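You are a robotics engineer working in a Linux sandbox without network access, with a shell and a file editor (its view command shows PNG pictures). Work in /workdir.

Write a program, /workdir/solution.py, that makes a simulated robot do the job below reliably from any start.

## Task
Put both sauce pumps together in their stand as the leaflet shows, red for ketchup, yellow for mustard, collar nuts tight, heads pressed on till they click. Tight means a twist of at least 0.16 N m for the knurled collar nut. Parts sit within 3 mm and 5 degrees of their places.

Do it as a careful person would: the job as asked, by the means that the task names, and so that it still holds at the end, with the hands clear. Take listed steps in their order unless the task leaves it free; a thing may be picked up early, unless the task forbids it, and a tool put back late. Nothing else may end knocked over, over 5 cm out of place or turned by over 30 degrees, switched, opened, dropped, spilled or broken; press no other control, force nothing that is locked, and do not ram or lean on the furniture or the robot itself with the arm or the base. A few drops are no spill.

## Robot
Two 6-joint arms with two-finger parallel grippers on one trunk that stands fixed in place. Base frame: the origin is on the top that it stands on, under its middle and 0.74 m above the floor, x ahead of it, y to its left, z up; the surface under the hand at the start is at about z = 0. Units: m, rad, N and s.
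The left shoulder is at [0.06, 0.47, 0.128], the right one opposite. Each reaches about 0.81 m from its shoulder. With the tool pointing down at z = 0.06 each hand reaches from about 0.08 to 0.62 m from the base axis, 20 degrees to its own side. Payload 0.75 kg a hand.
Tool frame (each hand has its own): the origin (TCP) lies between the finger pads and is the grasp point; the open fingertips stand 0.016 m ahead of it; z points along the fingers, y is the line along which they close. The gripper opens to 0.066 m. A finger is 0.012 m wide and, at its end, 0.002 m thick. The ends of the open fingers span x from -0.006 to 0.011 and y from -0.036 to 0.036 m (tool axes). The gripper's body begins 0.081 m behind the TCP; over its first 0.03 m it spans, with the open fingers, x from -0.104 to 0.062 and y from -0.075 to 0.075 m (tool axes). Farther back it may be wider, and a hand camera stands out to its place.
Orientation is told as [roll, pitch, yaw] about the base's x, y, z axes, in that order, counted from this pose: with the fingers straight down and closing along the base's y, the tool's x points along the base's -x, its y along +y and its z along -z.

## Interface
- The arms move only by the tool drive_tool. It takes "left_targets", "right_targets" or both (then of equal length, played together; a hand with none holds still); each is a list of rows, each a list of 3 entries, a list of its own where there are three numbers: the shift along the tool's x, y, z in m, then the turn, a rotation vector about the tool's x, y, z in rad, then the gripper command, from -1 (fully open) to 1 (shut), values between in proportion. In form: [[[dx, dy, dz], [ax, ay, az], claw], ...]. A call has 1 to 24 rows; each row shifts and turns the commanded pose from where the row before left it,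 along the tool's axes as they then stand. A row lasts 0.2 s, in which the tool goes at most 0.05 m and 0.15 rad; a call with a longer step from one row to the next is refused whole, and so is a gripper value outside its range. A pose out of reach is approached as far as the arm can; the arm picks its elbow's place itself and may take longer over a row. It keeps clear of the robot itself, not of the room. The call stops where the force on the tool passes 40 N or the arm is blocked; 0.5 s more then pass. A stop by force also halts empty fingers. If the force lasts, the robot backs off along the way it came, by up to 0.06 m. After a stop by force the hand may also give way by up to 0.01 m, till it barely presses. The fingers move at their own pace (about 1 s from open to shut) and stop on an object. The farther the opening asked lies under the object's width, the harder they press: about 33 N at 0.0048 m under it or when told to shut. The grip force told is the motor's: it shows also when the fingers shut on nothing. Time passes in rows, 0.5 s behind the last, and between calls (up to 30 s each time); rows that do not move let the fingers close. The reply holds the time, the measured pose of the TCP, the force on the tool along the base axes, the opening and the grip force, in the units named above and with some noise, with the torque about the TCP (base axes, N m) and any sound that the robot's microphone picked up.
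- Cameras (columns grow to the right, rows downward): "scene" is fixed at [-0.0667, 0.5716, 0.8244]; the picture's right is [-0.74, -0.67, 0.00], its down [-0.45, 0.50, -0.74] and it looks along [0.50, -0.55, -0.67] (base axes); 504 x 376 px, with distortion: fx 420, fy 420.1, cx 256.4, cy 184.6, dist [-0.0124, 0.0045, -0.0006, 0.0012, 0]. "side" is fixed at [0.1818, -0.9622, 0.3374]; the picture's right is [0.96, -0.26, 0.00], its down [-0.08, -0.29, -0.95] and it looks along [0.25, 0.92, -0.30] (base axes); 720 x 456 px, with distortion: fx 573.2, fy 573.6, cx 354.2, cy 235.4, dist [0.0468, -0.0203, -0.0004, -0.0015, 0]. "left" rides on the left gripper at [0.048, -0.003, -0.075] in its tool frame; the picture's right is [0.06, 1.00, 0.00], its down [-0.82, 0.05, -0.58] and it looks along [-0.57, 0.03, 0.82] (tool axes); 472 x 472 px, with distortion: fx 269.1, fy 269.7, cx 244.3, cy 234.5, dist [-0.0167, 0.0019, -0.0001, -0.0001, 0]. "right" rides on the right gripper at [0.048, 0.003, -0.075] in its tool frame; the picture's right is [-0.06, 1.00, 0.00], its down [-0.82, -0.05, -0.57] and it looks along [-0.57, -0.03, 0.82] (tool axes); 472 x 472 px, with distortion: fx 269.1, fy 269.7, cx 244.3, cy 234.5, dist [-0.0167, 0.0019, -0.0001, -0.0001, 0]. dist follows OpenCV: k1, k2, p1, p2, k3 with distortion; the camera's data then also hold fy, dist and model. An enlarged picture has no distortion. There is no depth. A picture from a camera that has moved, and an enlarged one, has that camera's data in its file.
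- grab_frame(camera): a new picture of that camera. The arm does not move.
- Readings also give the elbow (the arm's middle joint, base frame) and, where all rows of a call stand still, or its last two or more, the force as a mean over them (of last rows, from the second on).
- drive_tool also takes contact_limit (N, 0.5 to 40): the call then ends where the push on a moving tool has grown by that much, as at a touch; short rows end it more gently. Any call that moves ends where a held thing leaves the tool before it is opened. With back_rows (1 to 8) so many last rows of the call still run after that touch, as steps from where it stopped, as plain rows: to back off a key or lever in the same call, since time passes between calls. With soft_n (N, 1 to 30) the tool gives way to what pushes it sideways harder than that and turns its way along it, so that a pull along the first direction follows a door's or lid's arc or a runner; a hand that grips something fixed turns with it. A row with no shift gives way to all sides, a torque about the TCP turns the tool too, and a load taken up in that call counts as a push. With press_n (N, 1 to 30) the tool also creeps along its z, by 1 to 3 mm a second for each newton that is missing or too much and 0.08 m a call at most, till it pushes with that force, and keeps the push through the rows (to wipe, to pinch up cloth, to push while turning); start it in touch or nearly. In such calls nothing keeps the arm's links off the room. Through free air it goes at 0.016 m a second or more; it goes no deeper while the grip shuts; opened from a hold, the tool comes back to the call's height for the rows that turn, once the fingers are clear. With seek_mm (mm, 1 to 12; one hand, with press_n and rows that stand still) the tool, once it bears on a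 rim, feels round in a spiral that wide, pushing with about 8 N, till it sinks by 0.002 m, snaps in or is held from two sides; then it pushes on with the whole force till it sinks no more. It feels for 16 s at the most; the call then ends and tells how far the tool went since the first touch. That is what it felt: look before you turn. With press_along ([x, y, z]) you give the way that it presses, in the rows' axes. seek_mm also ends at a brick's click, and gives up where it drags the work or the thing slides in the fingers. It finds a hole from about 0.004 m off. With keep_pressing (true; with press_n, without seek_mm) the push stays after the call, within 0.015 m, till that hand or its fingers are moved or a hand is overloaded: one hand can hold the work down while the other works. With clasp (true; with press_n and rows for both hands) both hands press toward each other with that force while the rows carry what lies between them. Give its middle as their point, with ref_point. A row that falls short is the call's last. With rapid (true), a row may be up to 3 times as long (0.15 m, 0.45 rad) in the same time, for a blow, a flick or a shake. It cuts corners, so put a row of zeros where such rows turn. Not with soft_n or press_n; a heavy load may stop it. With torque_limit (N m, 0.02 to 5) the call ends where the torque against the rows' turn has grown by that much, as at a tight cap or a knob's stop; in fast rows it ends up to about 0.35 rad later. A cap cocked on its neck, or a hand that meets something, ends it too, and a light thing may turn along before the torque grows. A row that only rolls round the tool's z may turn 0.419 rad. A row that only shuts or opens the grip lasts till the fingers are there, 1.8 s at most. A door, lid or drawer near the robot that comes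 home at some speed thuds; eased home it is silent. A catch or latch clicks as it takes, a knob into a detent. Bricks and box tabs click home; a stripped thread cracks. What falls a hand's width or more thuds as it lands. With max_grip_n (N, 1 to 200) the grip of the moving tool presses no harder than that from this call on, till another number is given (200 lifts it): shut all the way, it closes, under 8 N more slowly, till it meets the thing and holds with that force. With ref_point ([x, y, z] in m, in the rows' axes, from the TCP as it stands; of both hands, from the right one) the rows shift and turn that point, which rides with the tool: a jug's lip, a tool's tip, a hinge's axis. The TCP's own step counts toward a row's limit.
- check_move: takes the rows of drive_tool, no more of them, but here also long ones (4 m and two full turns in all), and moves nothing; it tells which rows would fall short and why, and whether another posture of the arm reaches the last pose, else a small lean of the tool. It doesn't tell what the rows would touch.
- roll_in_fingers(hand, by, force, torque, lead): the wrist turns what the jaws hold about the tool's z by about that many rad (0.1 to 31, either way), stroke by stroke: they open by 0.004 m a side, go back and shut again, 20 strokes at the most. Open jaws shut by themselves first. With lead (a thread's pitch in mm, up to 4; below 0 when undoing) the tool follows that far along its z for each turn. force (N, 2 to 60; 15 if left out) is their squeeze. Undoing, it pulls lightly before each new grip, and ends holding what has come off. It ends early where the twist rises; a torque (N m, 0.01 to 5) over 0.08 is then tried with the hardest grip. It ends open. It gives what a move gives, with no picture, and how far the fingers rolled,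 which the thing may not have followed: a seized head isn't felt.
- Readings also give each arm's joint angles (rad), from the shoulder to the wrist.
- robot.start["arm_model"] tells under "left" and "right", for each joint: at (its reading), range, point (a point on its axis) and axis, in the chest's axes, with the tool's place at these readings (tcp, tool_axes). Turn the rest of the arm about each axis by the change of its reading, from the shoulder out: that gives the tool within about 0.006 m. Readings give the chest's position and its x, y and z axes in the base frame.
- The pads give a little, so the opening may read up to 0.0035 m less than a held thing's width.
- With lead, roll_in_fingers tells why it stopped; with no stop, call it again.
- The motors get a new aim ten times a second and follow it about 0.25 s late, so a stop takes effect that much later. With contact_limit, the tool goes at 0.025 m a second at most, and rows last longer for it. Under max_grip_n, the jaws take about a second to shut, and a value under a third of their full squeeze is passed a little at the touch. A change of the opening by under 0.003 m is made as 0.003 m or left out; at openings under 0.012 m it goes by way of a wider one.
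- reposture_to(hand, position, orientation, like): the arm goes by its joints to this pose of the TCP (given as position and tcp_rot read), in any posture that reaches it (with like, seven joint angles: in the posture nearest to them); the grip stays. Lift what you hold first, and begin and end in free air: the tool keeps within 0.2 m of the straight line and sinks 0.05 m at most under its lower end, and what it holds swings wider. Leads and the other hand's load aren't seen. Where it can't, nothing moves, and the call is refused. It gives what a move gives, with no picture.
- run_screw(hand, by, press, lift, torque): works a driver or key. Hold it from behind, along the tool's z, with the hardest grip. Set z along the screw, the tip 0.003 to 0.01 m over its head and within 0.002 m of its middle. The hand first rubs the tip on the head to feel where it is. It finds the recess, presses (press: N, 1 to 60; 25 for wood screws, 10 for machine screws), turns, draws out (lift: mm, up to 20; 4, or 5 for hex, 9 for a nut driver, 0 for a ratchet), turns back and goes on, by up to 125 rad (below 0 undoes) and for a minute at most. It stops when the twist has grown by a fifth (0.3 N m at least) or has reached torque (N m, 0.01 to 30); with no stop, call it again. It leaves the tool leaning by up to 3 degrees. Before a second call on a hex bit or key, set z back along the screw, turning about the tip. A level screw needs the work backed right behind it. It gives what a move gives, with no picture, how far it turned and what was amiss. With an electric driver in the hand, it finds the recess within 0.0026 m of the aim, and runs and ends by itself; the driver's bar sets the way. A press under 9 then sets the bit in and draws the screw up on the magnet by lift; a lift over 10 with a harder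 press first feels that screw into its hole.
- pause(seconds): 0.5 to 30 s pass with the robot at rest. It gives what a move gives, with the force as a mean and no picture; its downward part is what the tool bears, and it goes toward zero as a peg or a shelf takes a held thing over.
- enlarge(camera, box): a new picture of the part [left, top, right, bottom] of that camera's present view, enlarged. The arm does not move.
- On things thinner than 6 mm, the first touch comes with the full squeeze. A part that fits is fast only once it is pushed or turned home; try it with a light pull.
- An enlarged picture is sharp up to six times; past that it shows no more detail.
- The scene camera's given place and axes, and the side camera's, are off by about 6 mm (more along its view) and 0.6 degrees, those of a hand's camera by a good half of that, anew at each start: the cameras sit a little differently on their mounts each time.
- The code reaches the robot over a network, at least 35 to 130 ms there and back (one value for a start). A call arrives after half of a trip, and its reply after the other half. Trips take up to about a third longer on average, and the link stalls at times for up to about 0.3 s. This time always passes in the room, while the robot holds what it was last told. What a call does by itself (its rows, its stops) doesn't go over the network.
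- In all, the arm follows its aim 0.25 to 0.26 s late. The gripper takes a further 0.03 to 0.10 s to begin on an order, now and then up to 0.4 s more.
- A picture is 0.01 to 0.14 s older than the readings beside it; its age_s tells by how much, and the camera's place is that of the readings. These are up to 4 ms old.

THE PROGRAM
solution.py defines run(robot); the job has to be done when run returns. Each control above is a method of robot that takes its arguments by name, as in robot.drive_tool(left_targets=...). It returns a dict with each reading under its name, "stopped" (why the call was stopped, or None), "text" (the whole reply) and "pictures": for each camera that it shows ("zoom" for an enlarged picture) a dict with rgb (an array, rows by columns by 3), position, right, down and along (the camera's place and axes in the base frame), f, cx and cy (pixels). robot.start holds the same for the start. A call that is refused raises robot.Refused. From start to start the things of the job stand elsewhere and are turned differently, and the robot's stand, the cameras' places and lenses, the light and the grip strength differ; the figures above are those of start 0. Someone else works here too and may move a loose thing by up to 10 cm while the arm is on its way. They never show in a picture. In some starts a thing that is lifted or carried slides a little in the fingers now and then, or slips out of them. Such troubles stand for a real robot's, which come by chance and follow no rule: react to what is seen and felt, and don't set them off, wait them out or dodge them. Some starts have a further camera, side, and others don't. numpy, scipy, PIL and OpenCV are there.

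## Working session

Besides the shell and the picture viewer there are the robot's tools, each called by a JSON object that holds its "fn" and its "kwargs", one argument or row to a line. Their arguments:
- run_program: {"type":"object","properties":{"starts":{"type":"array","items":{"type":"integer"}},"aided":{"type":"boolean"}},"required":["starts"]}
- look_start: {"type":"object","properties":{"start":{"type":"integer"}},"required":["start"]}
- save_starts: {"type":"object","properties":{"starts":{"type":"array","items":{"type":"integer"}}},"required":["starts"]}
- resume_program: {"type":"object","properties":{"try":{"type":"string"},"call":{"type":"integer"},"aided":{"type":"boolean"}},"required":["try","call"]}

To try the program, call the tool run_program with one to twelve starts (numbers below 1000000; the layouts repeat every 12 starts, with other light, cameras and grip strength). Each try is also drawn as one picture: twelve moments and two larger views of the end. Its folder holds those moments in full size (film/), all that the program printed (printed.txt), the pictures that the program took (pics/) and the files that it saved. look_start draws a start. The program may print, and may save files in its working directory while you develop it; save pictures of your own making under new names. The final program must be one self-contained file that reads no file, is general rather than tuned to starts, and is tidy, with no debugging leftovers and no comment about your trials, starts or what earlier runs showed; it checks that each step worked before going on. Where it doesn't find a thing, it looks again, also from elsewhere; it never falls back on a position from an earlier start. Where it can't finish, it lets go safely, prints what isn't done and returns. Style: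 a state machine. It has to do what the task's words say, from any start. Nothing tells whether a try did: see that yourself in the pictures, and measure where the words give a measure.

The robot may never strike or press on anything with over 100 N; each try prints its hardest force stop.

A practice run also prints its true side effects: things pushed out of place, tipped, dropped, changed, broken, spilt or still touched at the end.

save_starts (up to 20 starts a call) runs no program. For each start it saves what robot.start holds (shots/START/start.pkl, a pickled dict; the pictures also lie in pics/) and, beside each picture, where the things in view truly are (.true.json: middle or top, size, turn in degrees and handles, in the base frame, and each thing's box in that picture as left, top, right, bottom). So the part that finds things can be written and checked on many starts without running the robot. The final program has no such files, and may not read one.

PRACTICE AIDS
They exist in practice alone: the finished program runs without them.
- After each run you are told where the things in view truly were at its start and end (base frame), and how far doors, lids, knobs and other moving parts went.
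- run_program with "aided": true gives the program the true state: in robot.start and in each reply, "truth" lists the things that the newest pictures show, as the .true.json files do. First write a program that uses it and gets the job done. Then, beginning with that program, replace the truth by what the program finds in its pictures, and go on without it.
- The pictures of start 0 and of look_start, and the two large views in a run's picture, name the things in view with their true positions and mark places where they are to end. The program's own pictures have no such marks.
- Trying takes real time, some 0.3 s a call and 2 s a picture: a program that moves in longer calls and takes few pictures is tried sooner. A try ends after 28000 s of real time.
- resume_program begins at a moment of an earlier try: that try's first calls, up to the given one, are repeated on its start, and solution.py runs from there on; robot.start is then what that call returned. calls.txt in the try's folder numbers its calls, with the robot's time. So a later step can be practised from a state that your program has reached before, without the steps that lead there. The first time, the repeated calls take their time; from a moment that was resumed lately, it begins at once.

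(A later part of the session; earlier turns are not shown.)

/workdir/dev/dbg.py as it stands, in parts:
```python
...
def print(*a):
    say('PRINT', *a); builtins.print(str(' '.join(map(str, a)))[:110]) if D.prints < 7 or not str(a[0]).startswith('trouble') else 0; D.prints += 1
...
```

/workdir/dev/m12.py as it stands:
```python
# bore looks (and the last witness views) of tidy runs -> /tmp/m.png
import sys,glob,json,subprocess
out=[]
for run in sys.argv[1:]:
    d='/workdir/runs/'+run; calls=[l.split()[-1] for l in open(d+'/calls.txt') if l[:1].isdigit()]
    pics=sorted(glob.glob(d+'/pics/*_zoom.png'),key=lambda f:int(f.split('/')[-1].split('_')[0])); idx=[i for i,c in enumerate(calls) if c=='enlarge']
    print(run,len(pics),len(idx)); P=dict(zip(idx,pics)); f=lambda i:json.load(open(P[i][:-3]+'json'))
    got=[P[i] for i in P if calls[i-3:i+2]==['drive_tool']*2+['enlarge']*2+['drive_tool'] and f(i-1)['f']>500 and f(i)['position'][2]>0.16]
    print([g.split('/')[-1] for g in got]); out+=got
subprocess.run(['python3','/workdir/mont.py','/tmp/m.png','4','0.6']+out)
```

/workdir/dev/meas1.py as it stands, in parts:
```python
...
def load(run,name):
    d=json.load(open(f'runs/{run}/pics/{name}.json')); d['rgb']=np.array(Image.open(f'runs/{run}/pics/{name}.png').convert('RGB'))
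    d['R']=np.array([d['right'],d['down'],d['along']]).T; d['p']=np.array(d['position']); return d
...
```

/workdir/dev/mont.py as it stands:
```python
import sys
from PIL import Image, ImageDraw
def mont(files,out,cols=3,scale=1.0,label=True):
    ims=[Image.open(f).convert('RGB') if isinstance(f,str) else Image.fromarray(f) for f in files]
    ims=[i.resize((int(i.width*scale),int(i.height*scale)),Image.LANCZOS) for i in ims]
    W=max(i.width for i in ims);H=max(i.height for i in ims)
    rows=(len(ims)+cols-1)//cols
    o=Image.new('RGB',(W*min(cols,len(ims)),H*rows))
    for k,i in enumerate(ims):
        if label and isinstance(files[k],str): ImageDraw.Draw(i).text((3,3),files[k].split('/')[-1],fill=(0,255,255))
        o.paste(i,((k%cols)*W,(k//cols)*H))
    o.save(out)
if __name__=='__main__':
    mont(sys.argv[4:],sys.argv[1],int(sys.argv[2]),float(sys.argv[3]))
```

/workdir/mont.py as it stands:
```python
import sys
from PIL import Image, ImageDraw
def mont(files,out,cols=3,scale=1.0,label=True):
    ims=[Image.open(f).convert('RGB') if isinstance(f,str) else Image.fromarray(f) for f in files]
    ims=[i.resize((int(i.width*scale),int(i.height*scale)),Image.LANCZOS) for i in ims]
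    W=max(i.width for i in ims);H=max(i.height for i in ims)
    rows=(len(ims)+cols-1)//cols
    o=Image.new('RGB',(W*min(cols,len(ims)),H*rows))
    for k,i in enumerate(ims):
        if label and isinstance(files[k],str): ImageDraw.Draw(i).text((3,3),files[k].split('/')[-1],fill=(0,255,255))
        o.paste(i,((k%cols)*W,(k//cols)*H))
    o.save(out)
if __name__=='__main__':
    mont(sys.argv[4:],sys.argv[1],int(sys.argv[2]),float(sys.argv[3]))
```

View /tmp/m.png

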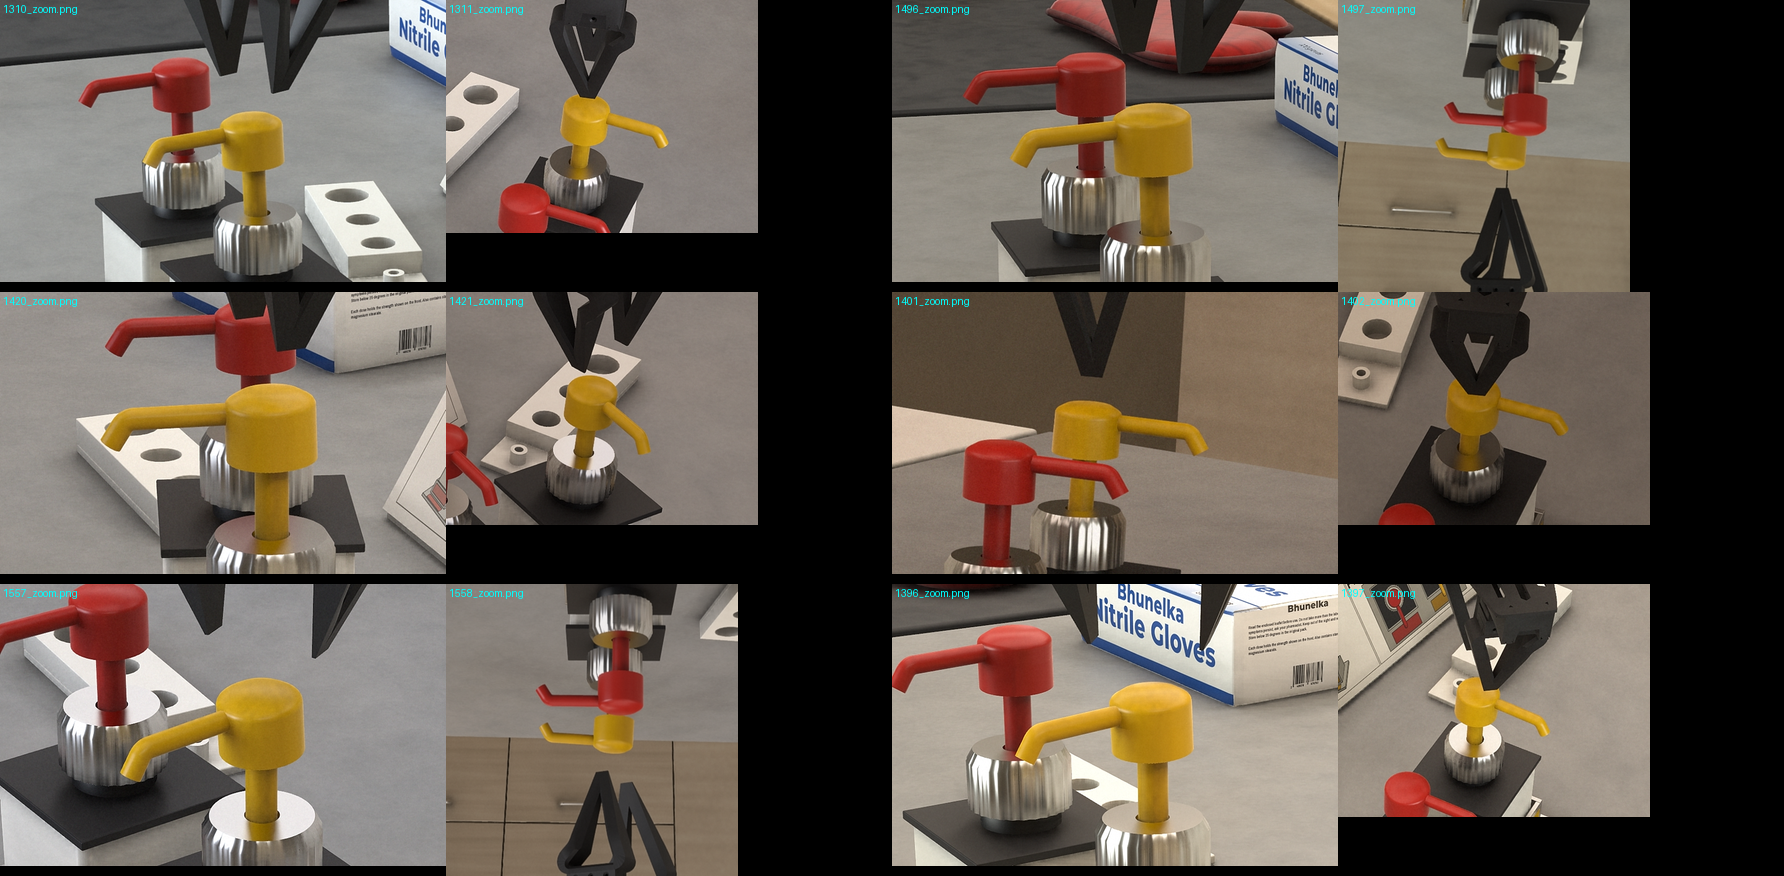

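```bash
cd /workdir && cat dev/m13.py; python3 dev/m12.py 050_start82; cp /tmp/m.png /tmp/m_bore.png; python3 dev/m13.py 050_start79 050_start82 050_start83 050_start84
```

```text
# pictures just before each search episode of tidy runs -> /tmp/m.png
import sys,glob,json,subprocess
out=[]
for run in sys.argv[1:]:
    d='/workdir/runs/'+run; L=[l.split() for l in open(d+'/calls.txt') if l[:1].isdigit()]; calls=[l[-1] for l in L]
    pics=sorted(glob.glob(d+'/pics/*_zoom.png'),key=lambda f:int(f.split('/')[-1].split('_')[0])); idx=[i for i,c in enumerate(calls) if c=='enlarge']
    J=[json.load(open(p[:-3]+'json')) for p in pics]; wide=[j['f']<300 and j['position'][2]>0.28 for j in J]
    for k in range(25,len(pics)-1):
        if wide[k] and wide[k+1] and idx[k+1]-idx[k]>1 and idx[k]-idx[k-1]>3 and not wide[k-1]:
            print(run,'call',idx[k]+1,'t',L[idx[k]][1],pics[k].split('/')[-1]); out+=pics[k-4:k+1]
subprocess.run(['python3','/workdir/mont.py','/tmp/m.png','5','0.5']+out)
050_start82 627 627
['462_zoom.png', '501_zoom.png', '575_zoom.png', '647_zoom.png', '1165_zoom.png', '1219_zoom.png']
050_start79 call 181 t 207.0 205_zoom.png
050_start82 call 932 t 1028.3 987_zoom.png
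050_start82 call 1210 t 1514.0 1272_zoom.png
050_start83 call 197 t 268.3 225_zoom.png
050_start83 call 1181 t 1345.7 1238_zoom.png
050_start84 call 347 t 361.4 381_zoom.png
```

View /tmp/m_bore.png

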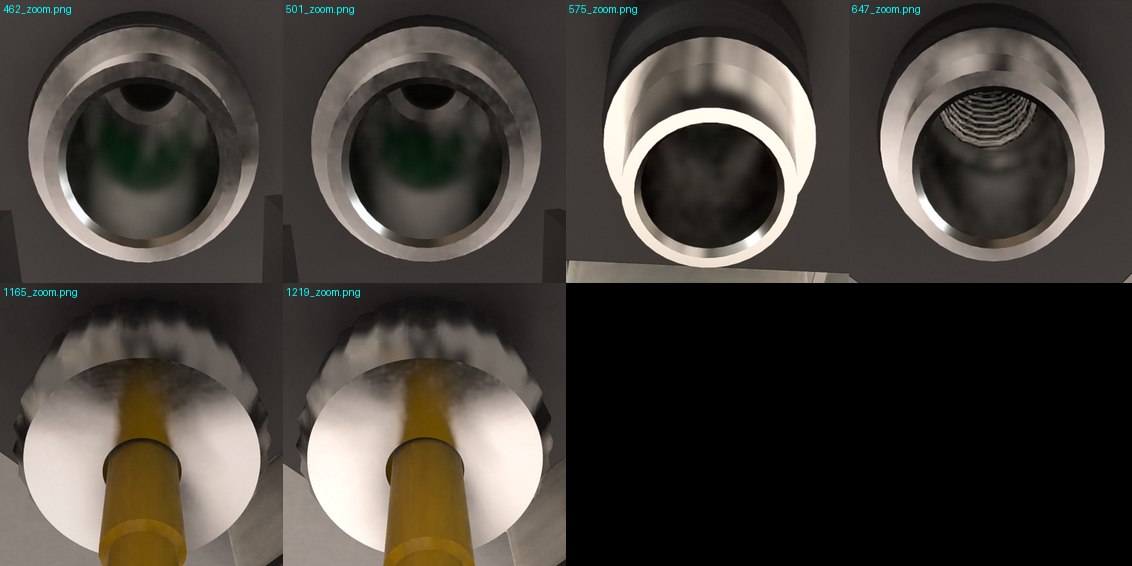

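View /tmp/m.png

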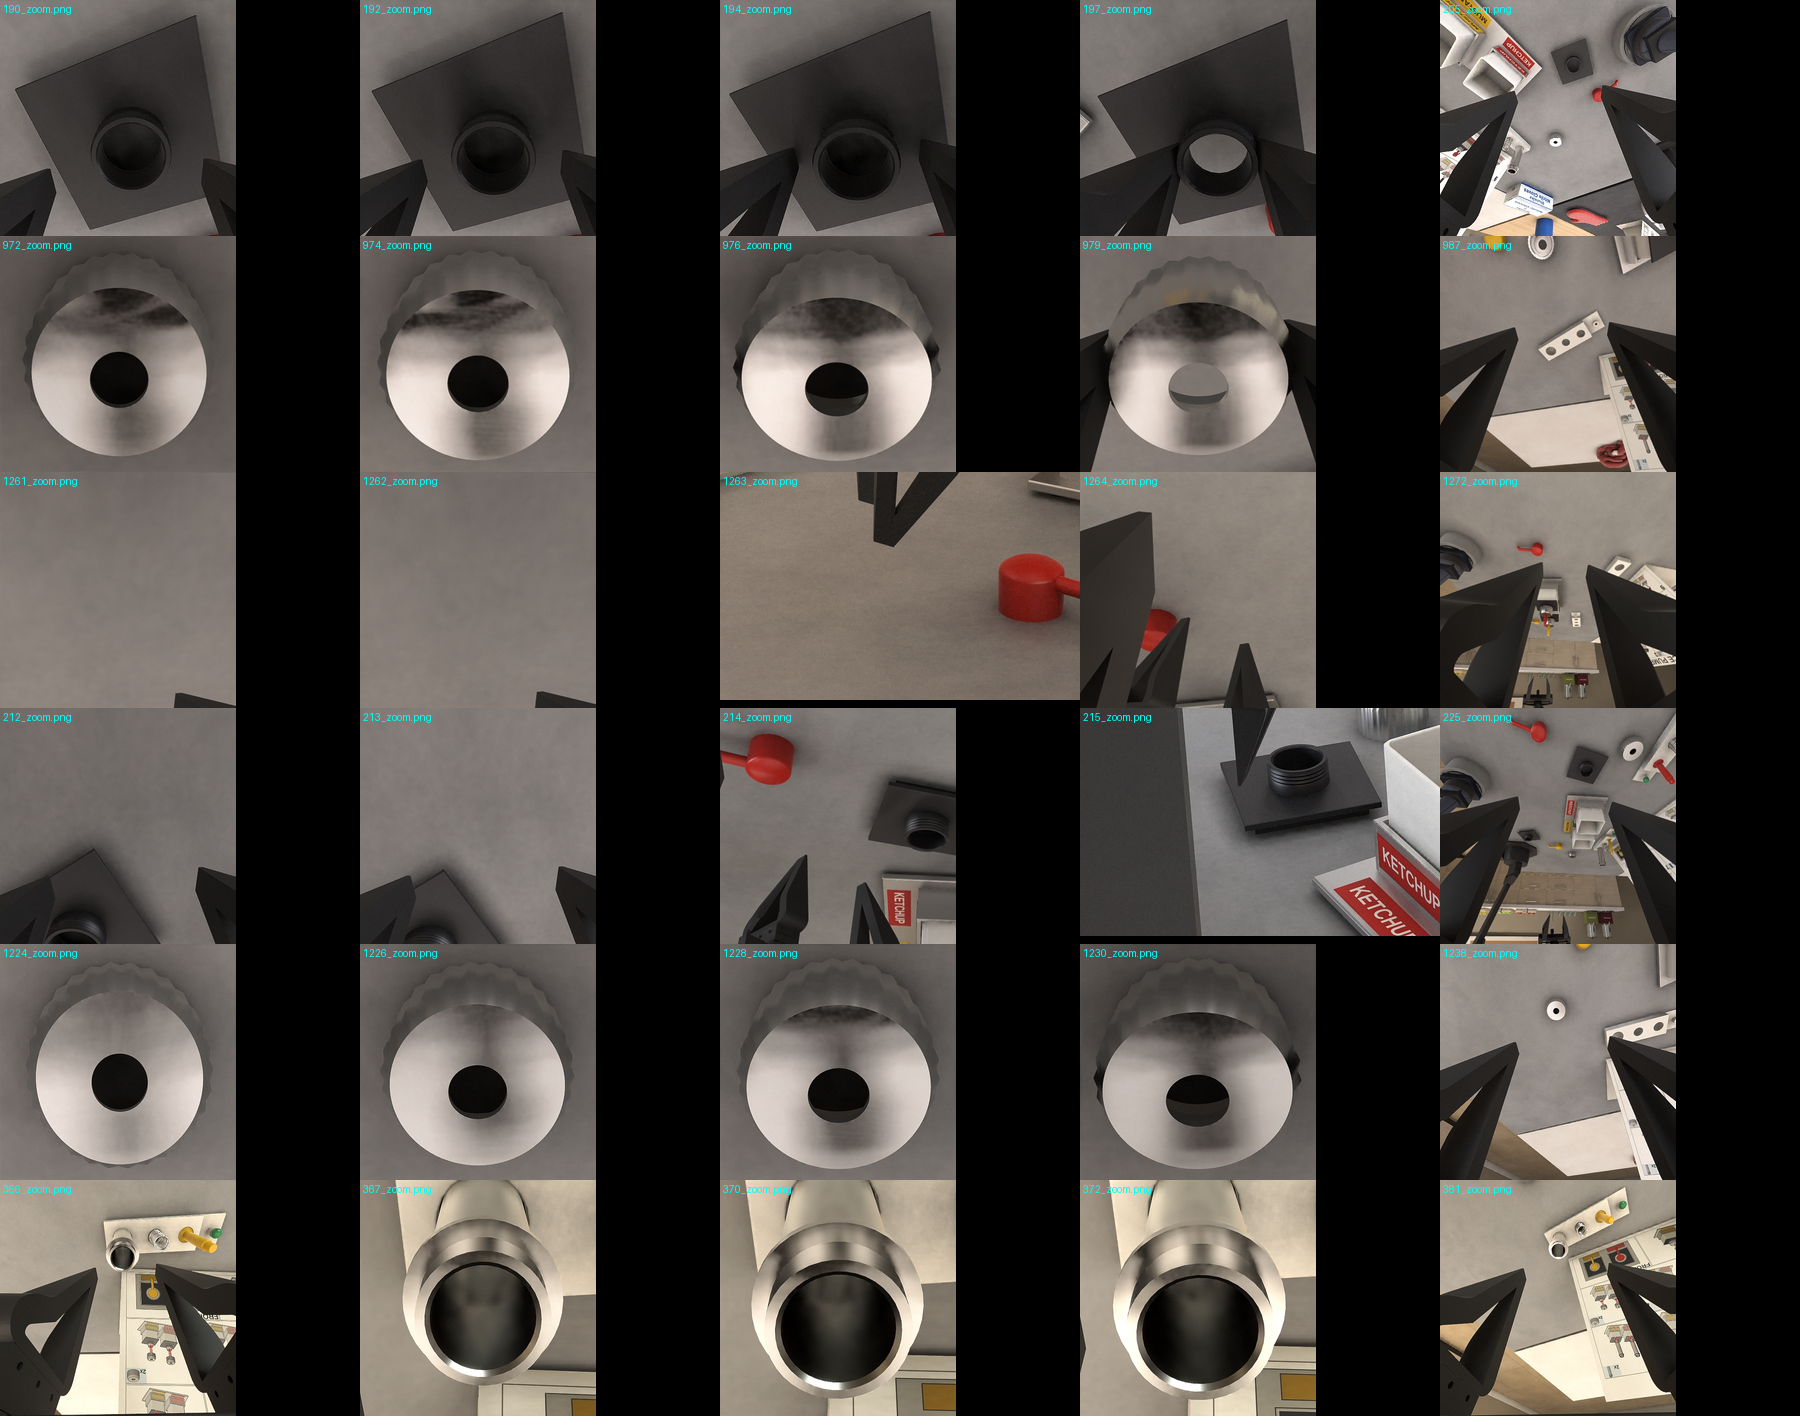

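```bash
cd /workdir && python3 - <<'E'
import json,numpy as np
for n in (462,501,575,647):
    j=json.load(open(f'runs/050_start82/pics/{n}_zoom.json'))
    from PIL import Image
    w,h=Image.open(f'runs/050_start82/pics/{n}_zoom.png').size
    p=np.array(j['position']);d=np.array(j['along'])+np.array(j['right'])*(w/2-j['cx'])/j['f']+np.array(j['down'])*(h/2-j['cy'])/j['f']
    t=(0.125-p[2])/d[2]; print(n,np.round(p+t*d,3))
E
ls runs/050_start82/pics | sort -V | awk -F_ '$1>=430 && $1<=505' | grep png | tr '\n' ' '
python3 mont.py /tmp/m.png 8 0.4 $(ls runs/050_start82/pics/*_zoom.png | sort -V | awk -F'/' '{split($4,a,"_"); if (a[1]>=430 && a[1]<=502) print $0}')
```

```text
462 [ 0.278 -0.129  0.125]
501 [ 0.305 -0.242  0.125]
575 [ 0.272 -0.116  0.125]
647 [ 0.305 -0.244  0.125]
432_zoom.png 437_zoom.png 440_zoom.png 441_zoom.png 442_zoom.png 443_zoom.png 444_zoom.png 446_zoom.png 447_zoom.png 448_zoom.png 449_zoom.png 451_zoom.png 452_zoom.png 453_zoom.png 456_zoom.png 457_zoom.png 458_zoom.png 461_zoom.png 462_zoom.png 467_zoom.png 468_zoom.png 470_zoom.png 472_zoom.png 474_zoom.png 477_zoom.png 478_zoom.png 479_zoom.png 480_zoom.png 481_zoom.png 485_zoom.png 486_zoom.png 487_zoom.png 488_zoom.png 490_zoom.png 491_zoom.png 492_zoom.png 495_zoom.png 496_zoom.png 497_zoom.png 500_zoom.png 501_zoom.png 
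```

View /tmp/m.png

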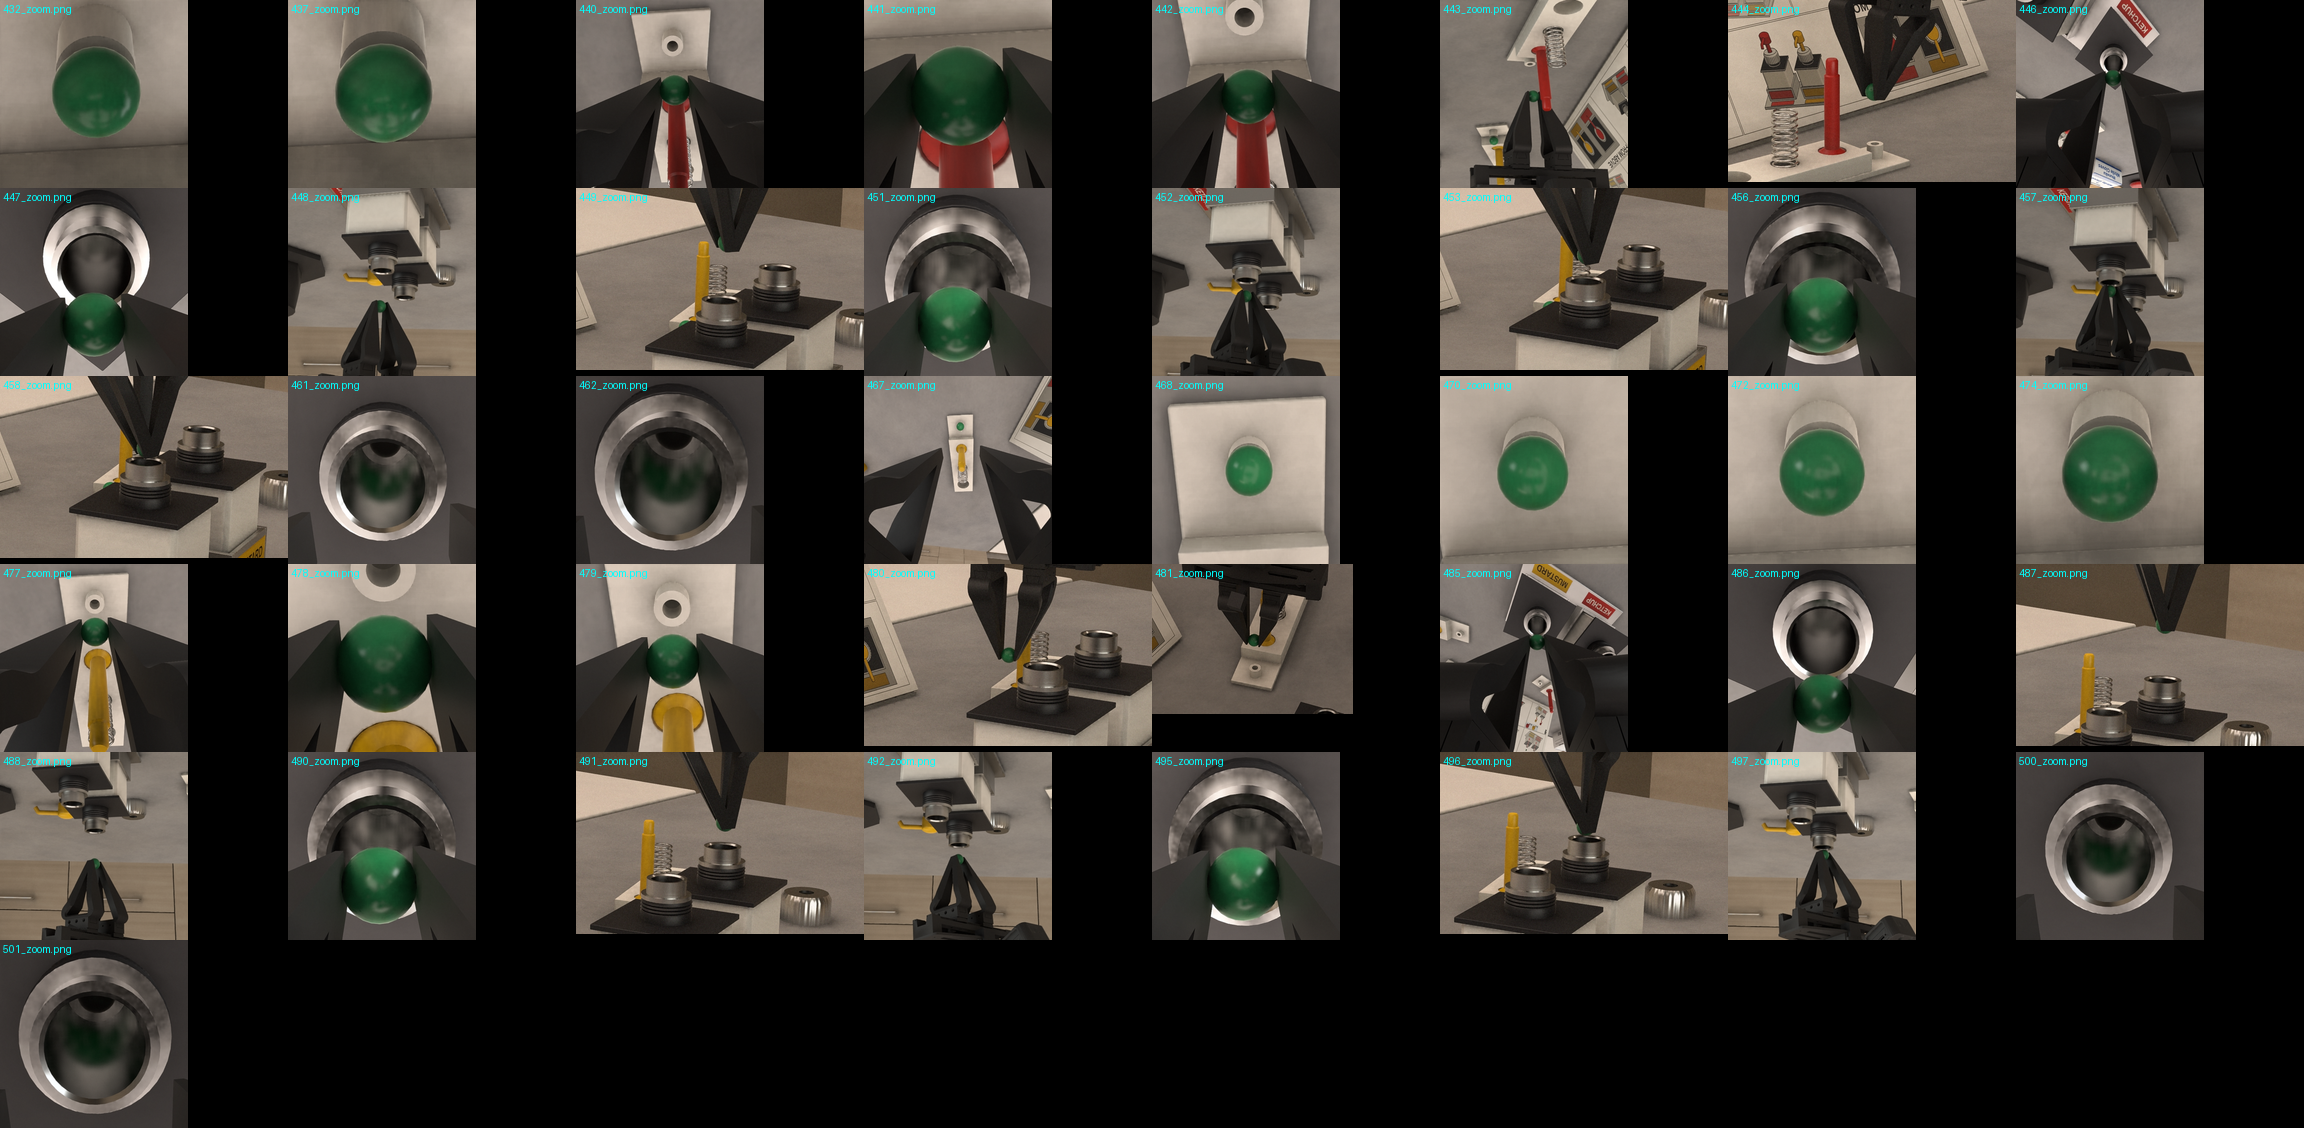

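```bash
cd /workdir; md5sum solution.py runs/050_start84/solution.py runs/049_start73/solution.py; grep -nE "^(import|from) " solution.py; echo "-- file access / leftovers:"; grep -nE "\bopen\(|imread|imwrite|pickle|np\.(load|save)|truth|TODO|debug|trial|start [0-9]" solution.py; echo "-- prints:"; grep -n "print(" solution.py; python3 -m pyflakes solution.py 2>&1 | head; echo "-- troubles:"; grep -h trouble runs/049_start7*/printed.txt runs/050_start*/printed.txt | sed 's/row [0-9]*/row N/' | sort | uniq -c | sort -rn
```

```text
e8c58c4b7018d4b57b1a5cd84fff1ee5  solution.py
e8c58c4b7018d4b57b1a5cd84fff1ee5  runs/050_start84/solution.py
e8c58c4b7018d4b57b1a5cd84fff1ee5  runs/049_start73/solution.py
8:import contextlib
9:import functools
10:import itertools
11:import math
12:from typing import NamedTuple
14:import cv2
15:import numpy as np
16:from scipy.spatial.transform import Rotation
-- file access / leftovers:
-- prints:
1958:                print("trouble:", trouble)
1972:            print("not found:", ", ".join(map(str, missing)))
2461:        print("not done: " + ", ".join(left) if left else "both pumps are put together")
python3.13: No module named pyflakes
-- troubles:
      4 trouble: the yellow pump's head sits askew
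      4 trouble: the right arm was stopped: stopped in row N (right hand): the held thing left the tool; the commanded pose is now the measured one
      3 trouble: the red pump's nut is not where it was
      2 trouble: the red pump's lid is not where it was
      2 trouble: the left arm can't reach there
      1 trouble: the yellow pump's piston is not where it was
      1 trouble: the yellow pump's lid is not where it was
      1 trouble: the red pump's head is not where it was
      1 trouble: the red pump's head has not gone home
      1 trouble: the fingers don't get round the red pump's ball
```

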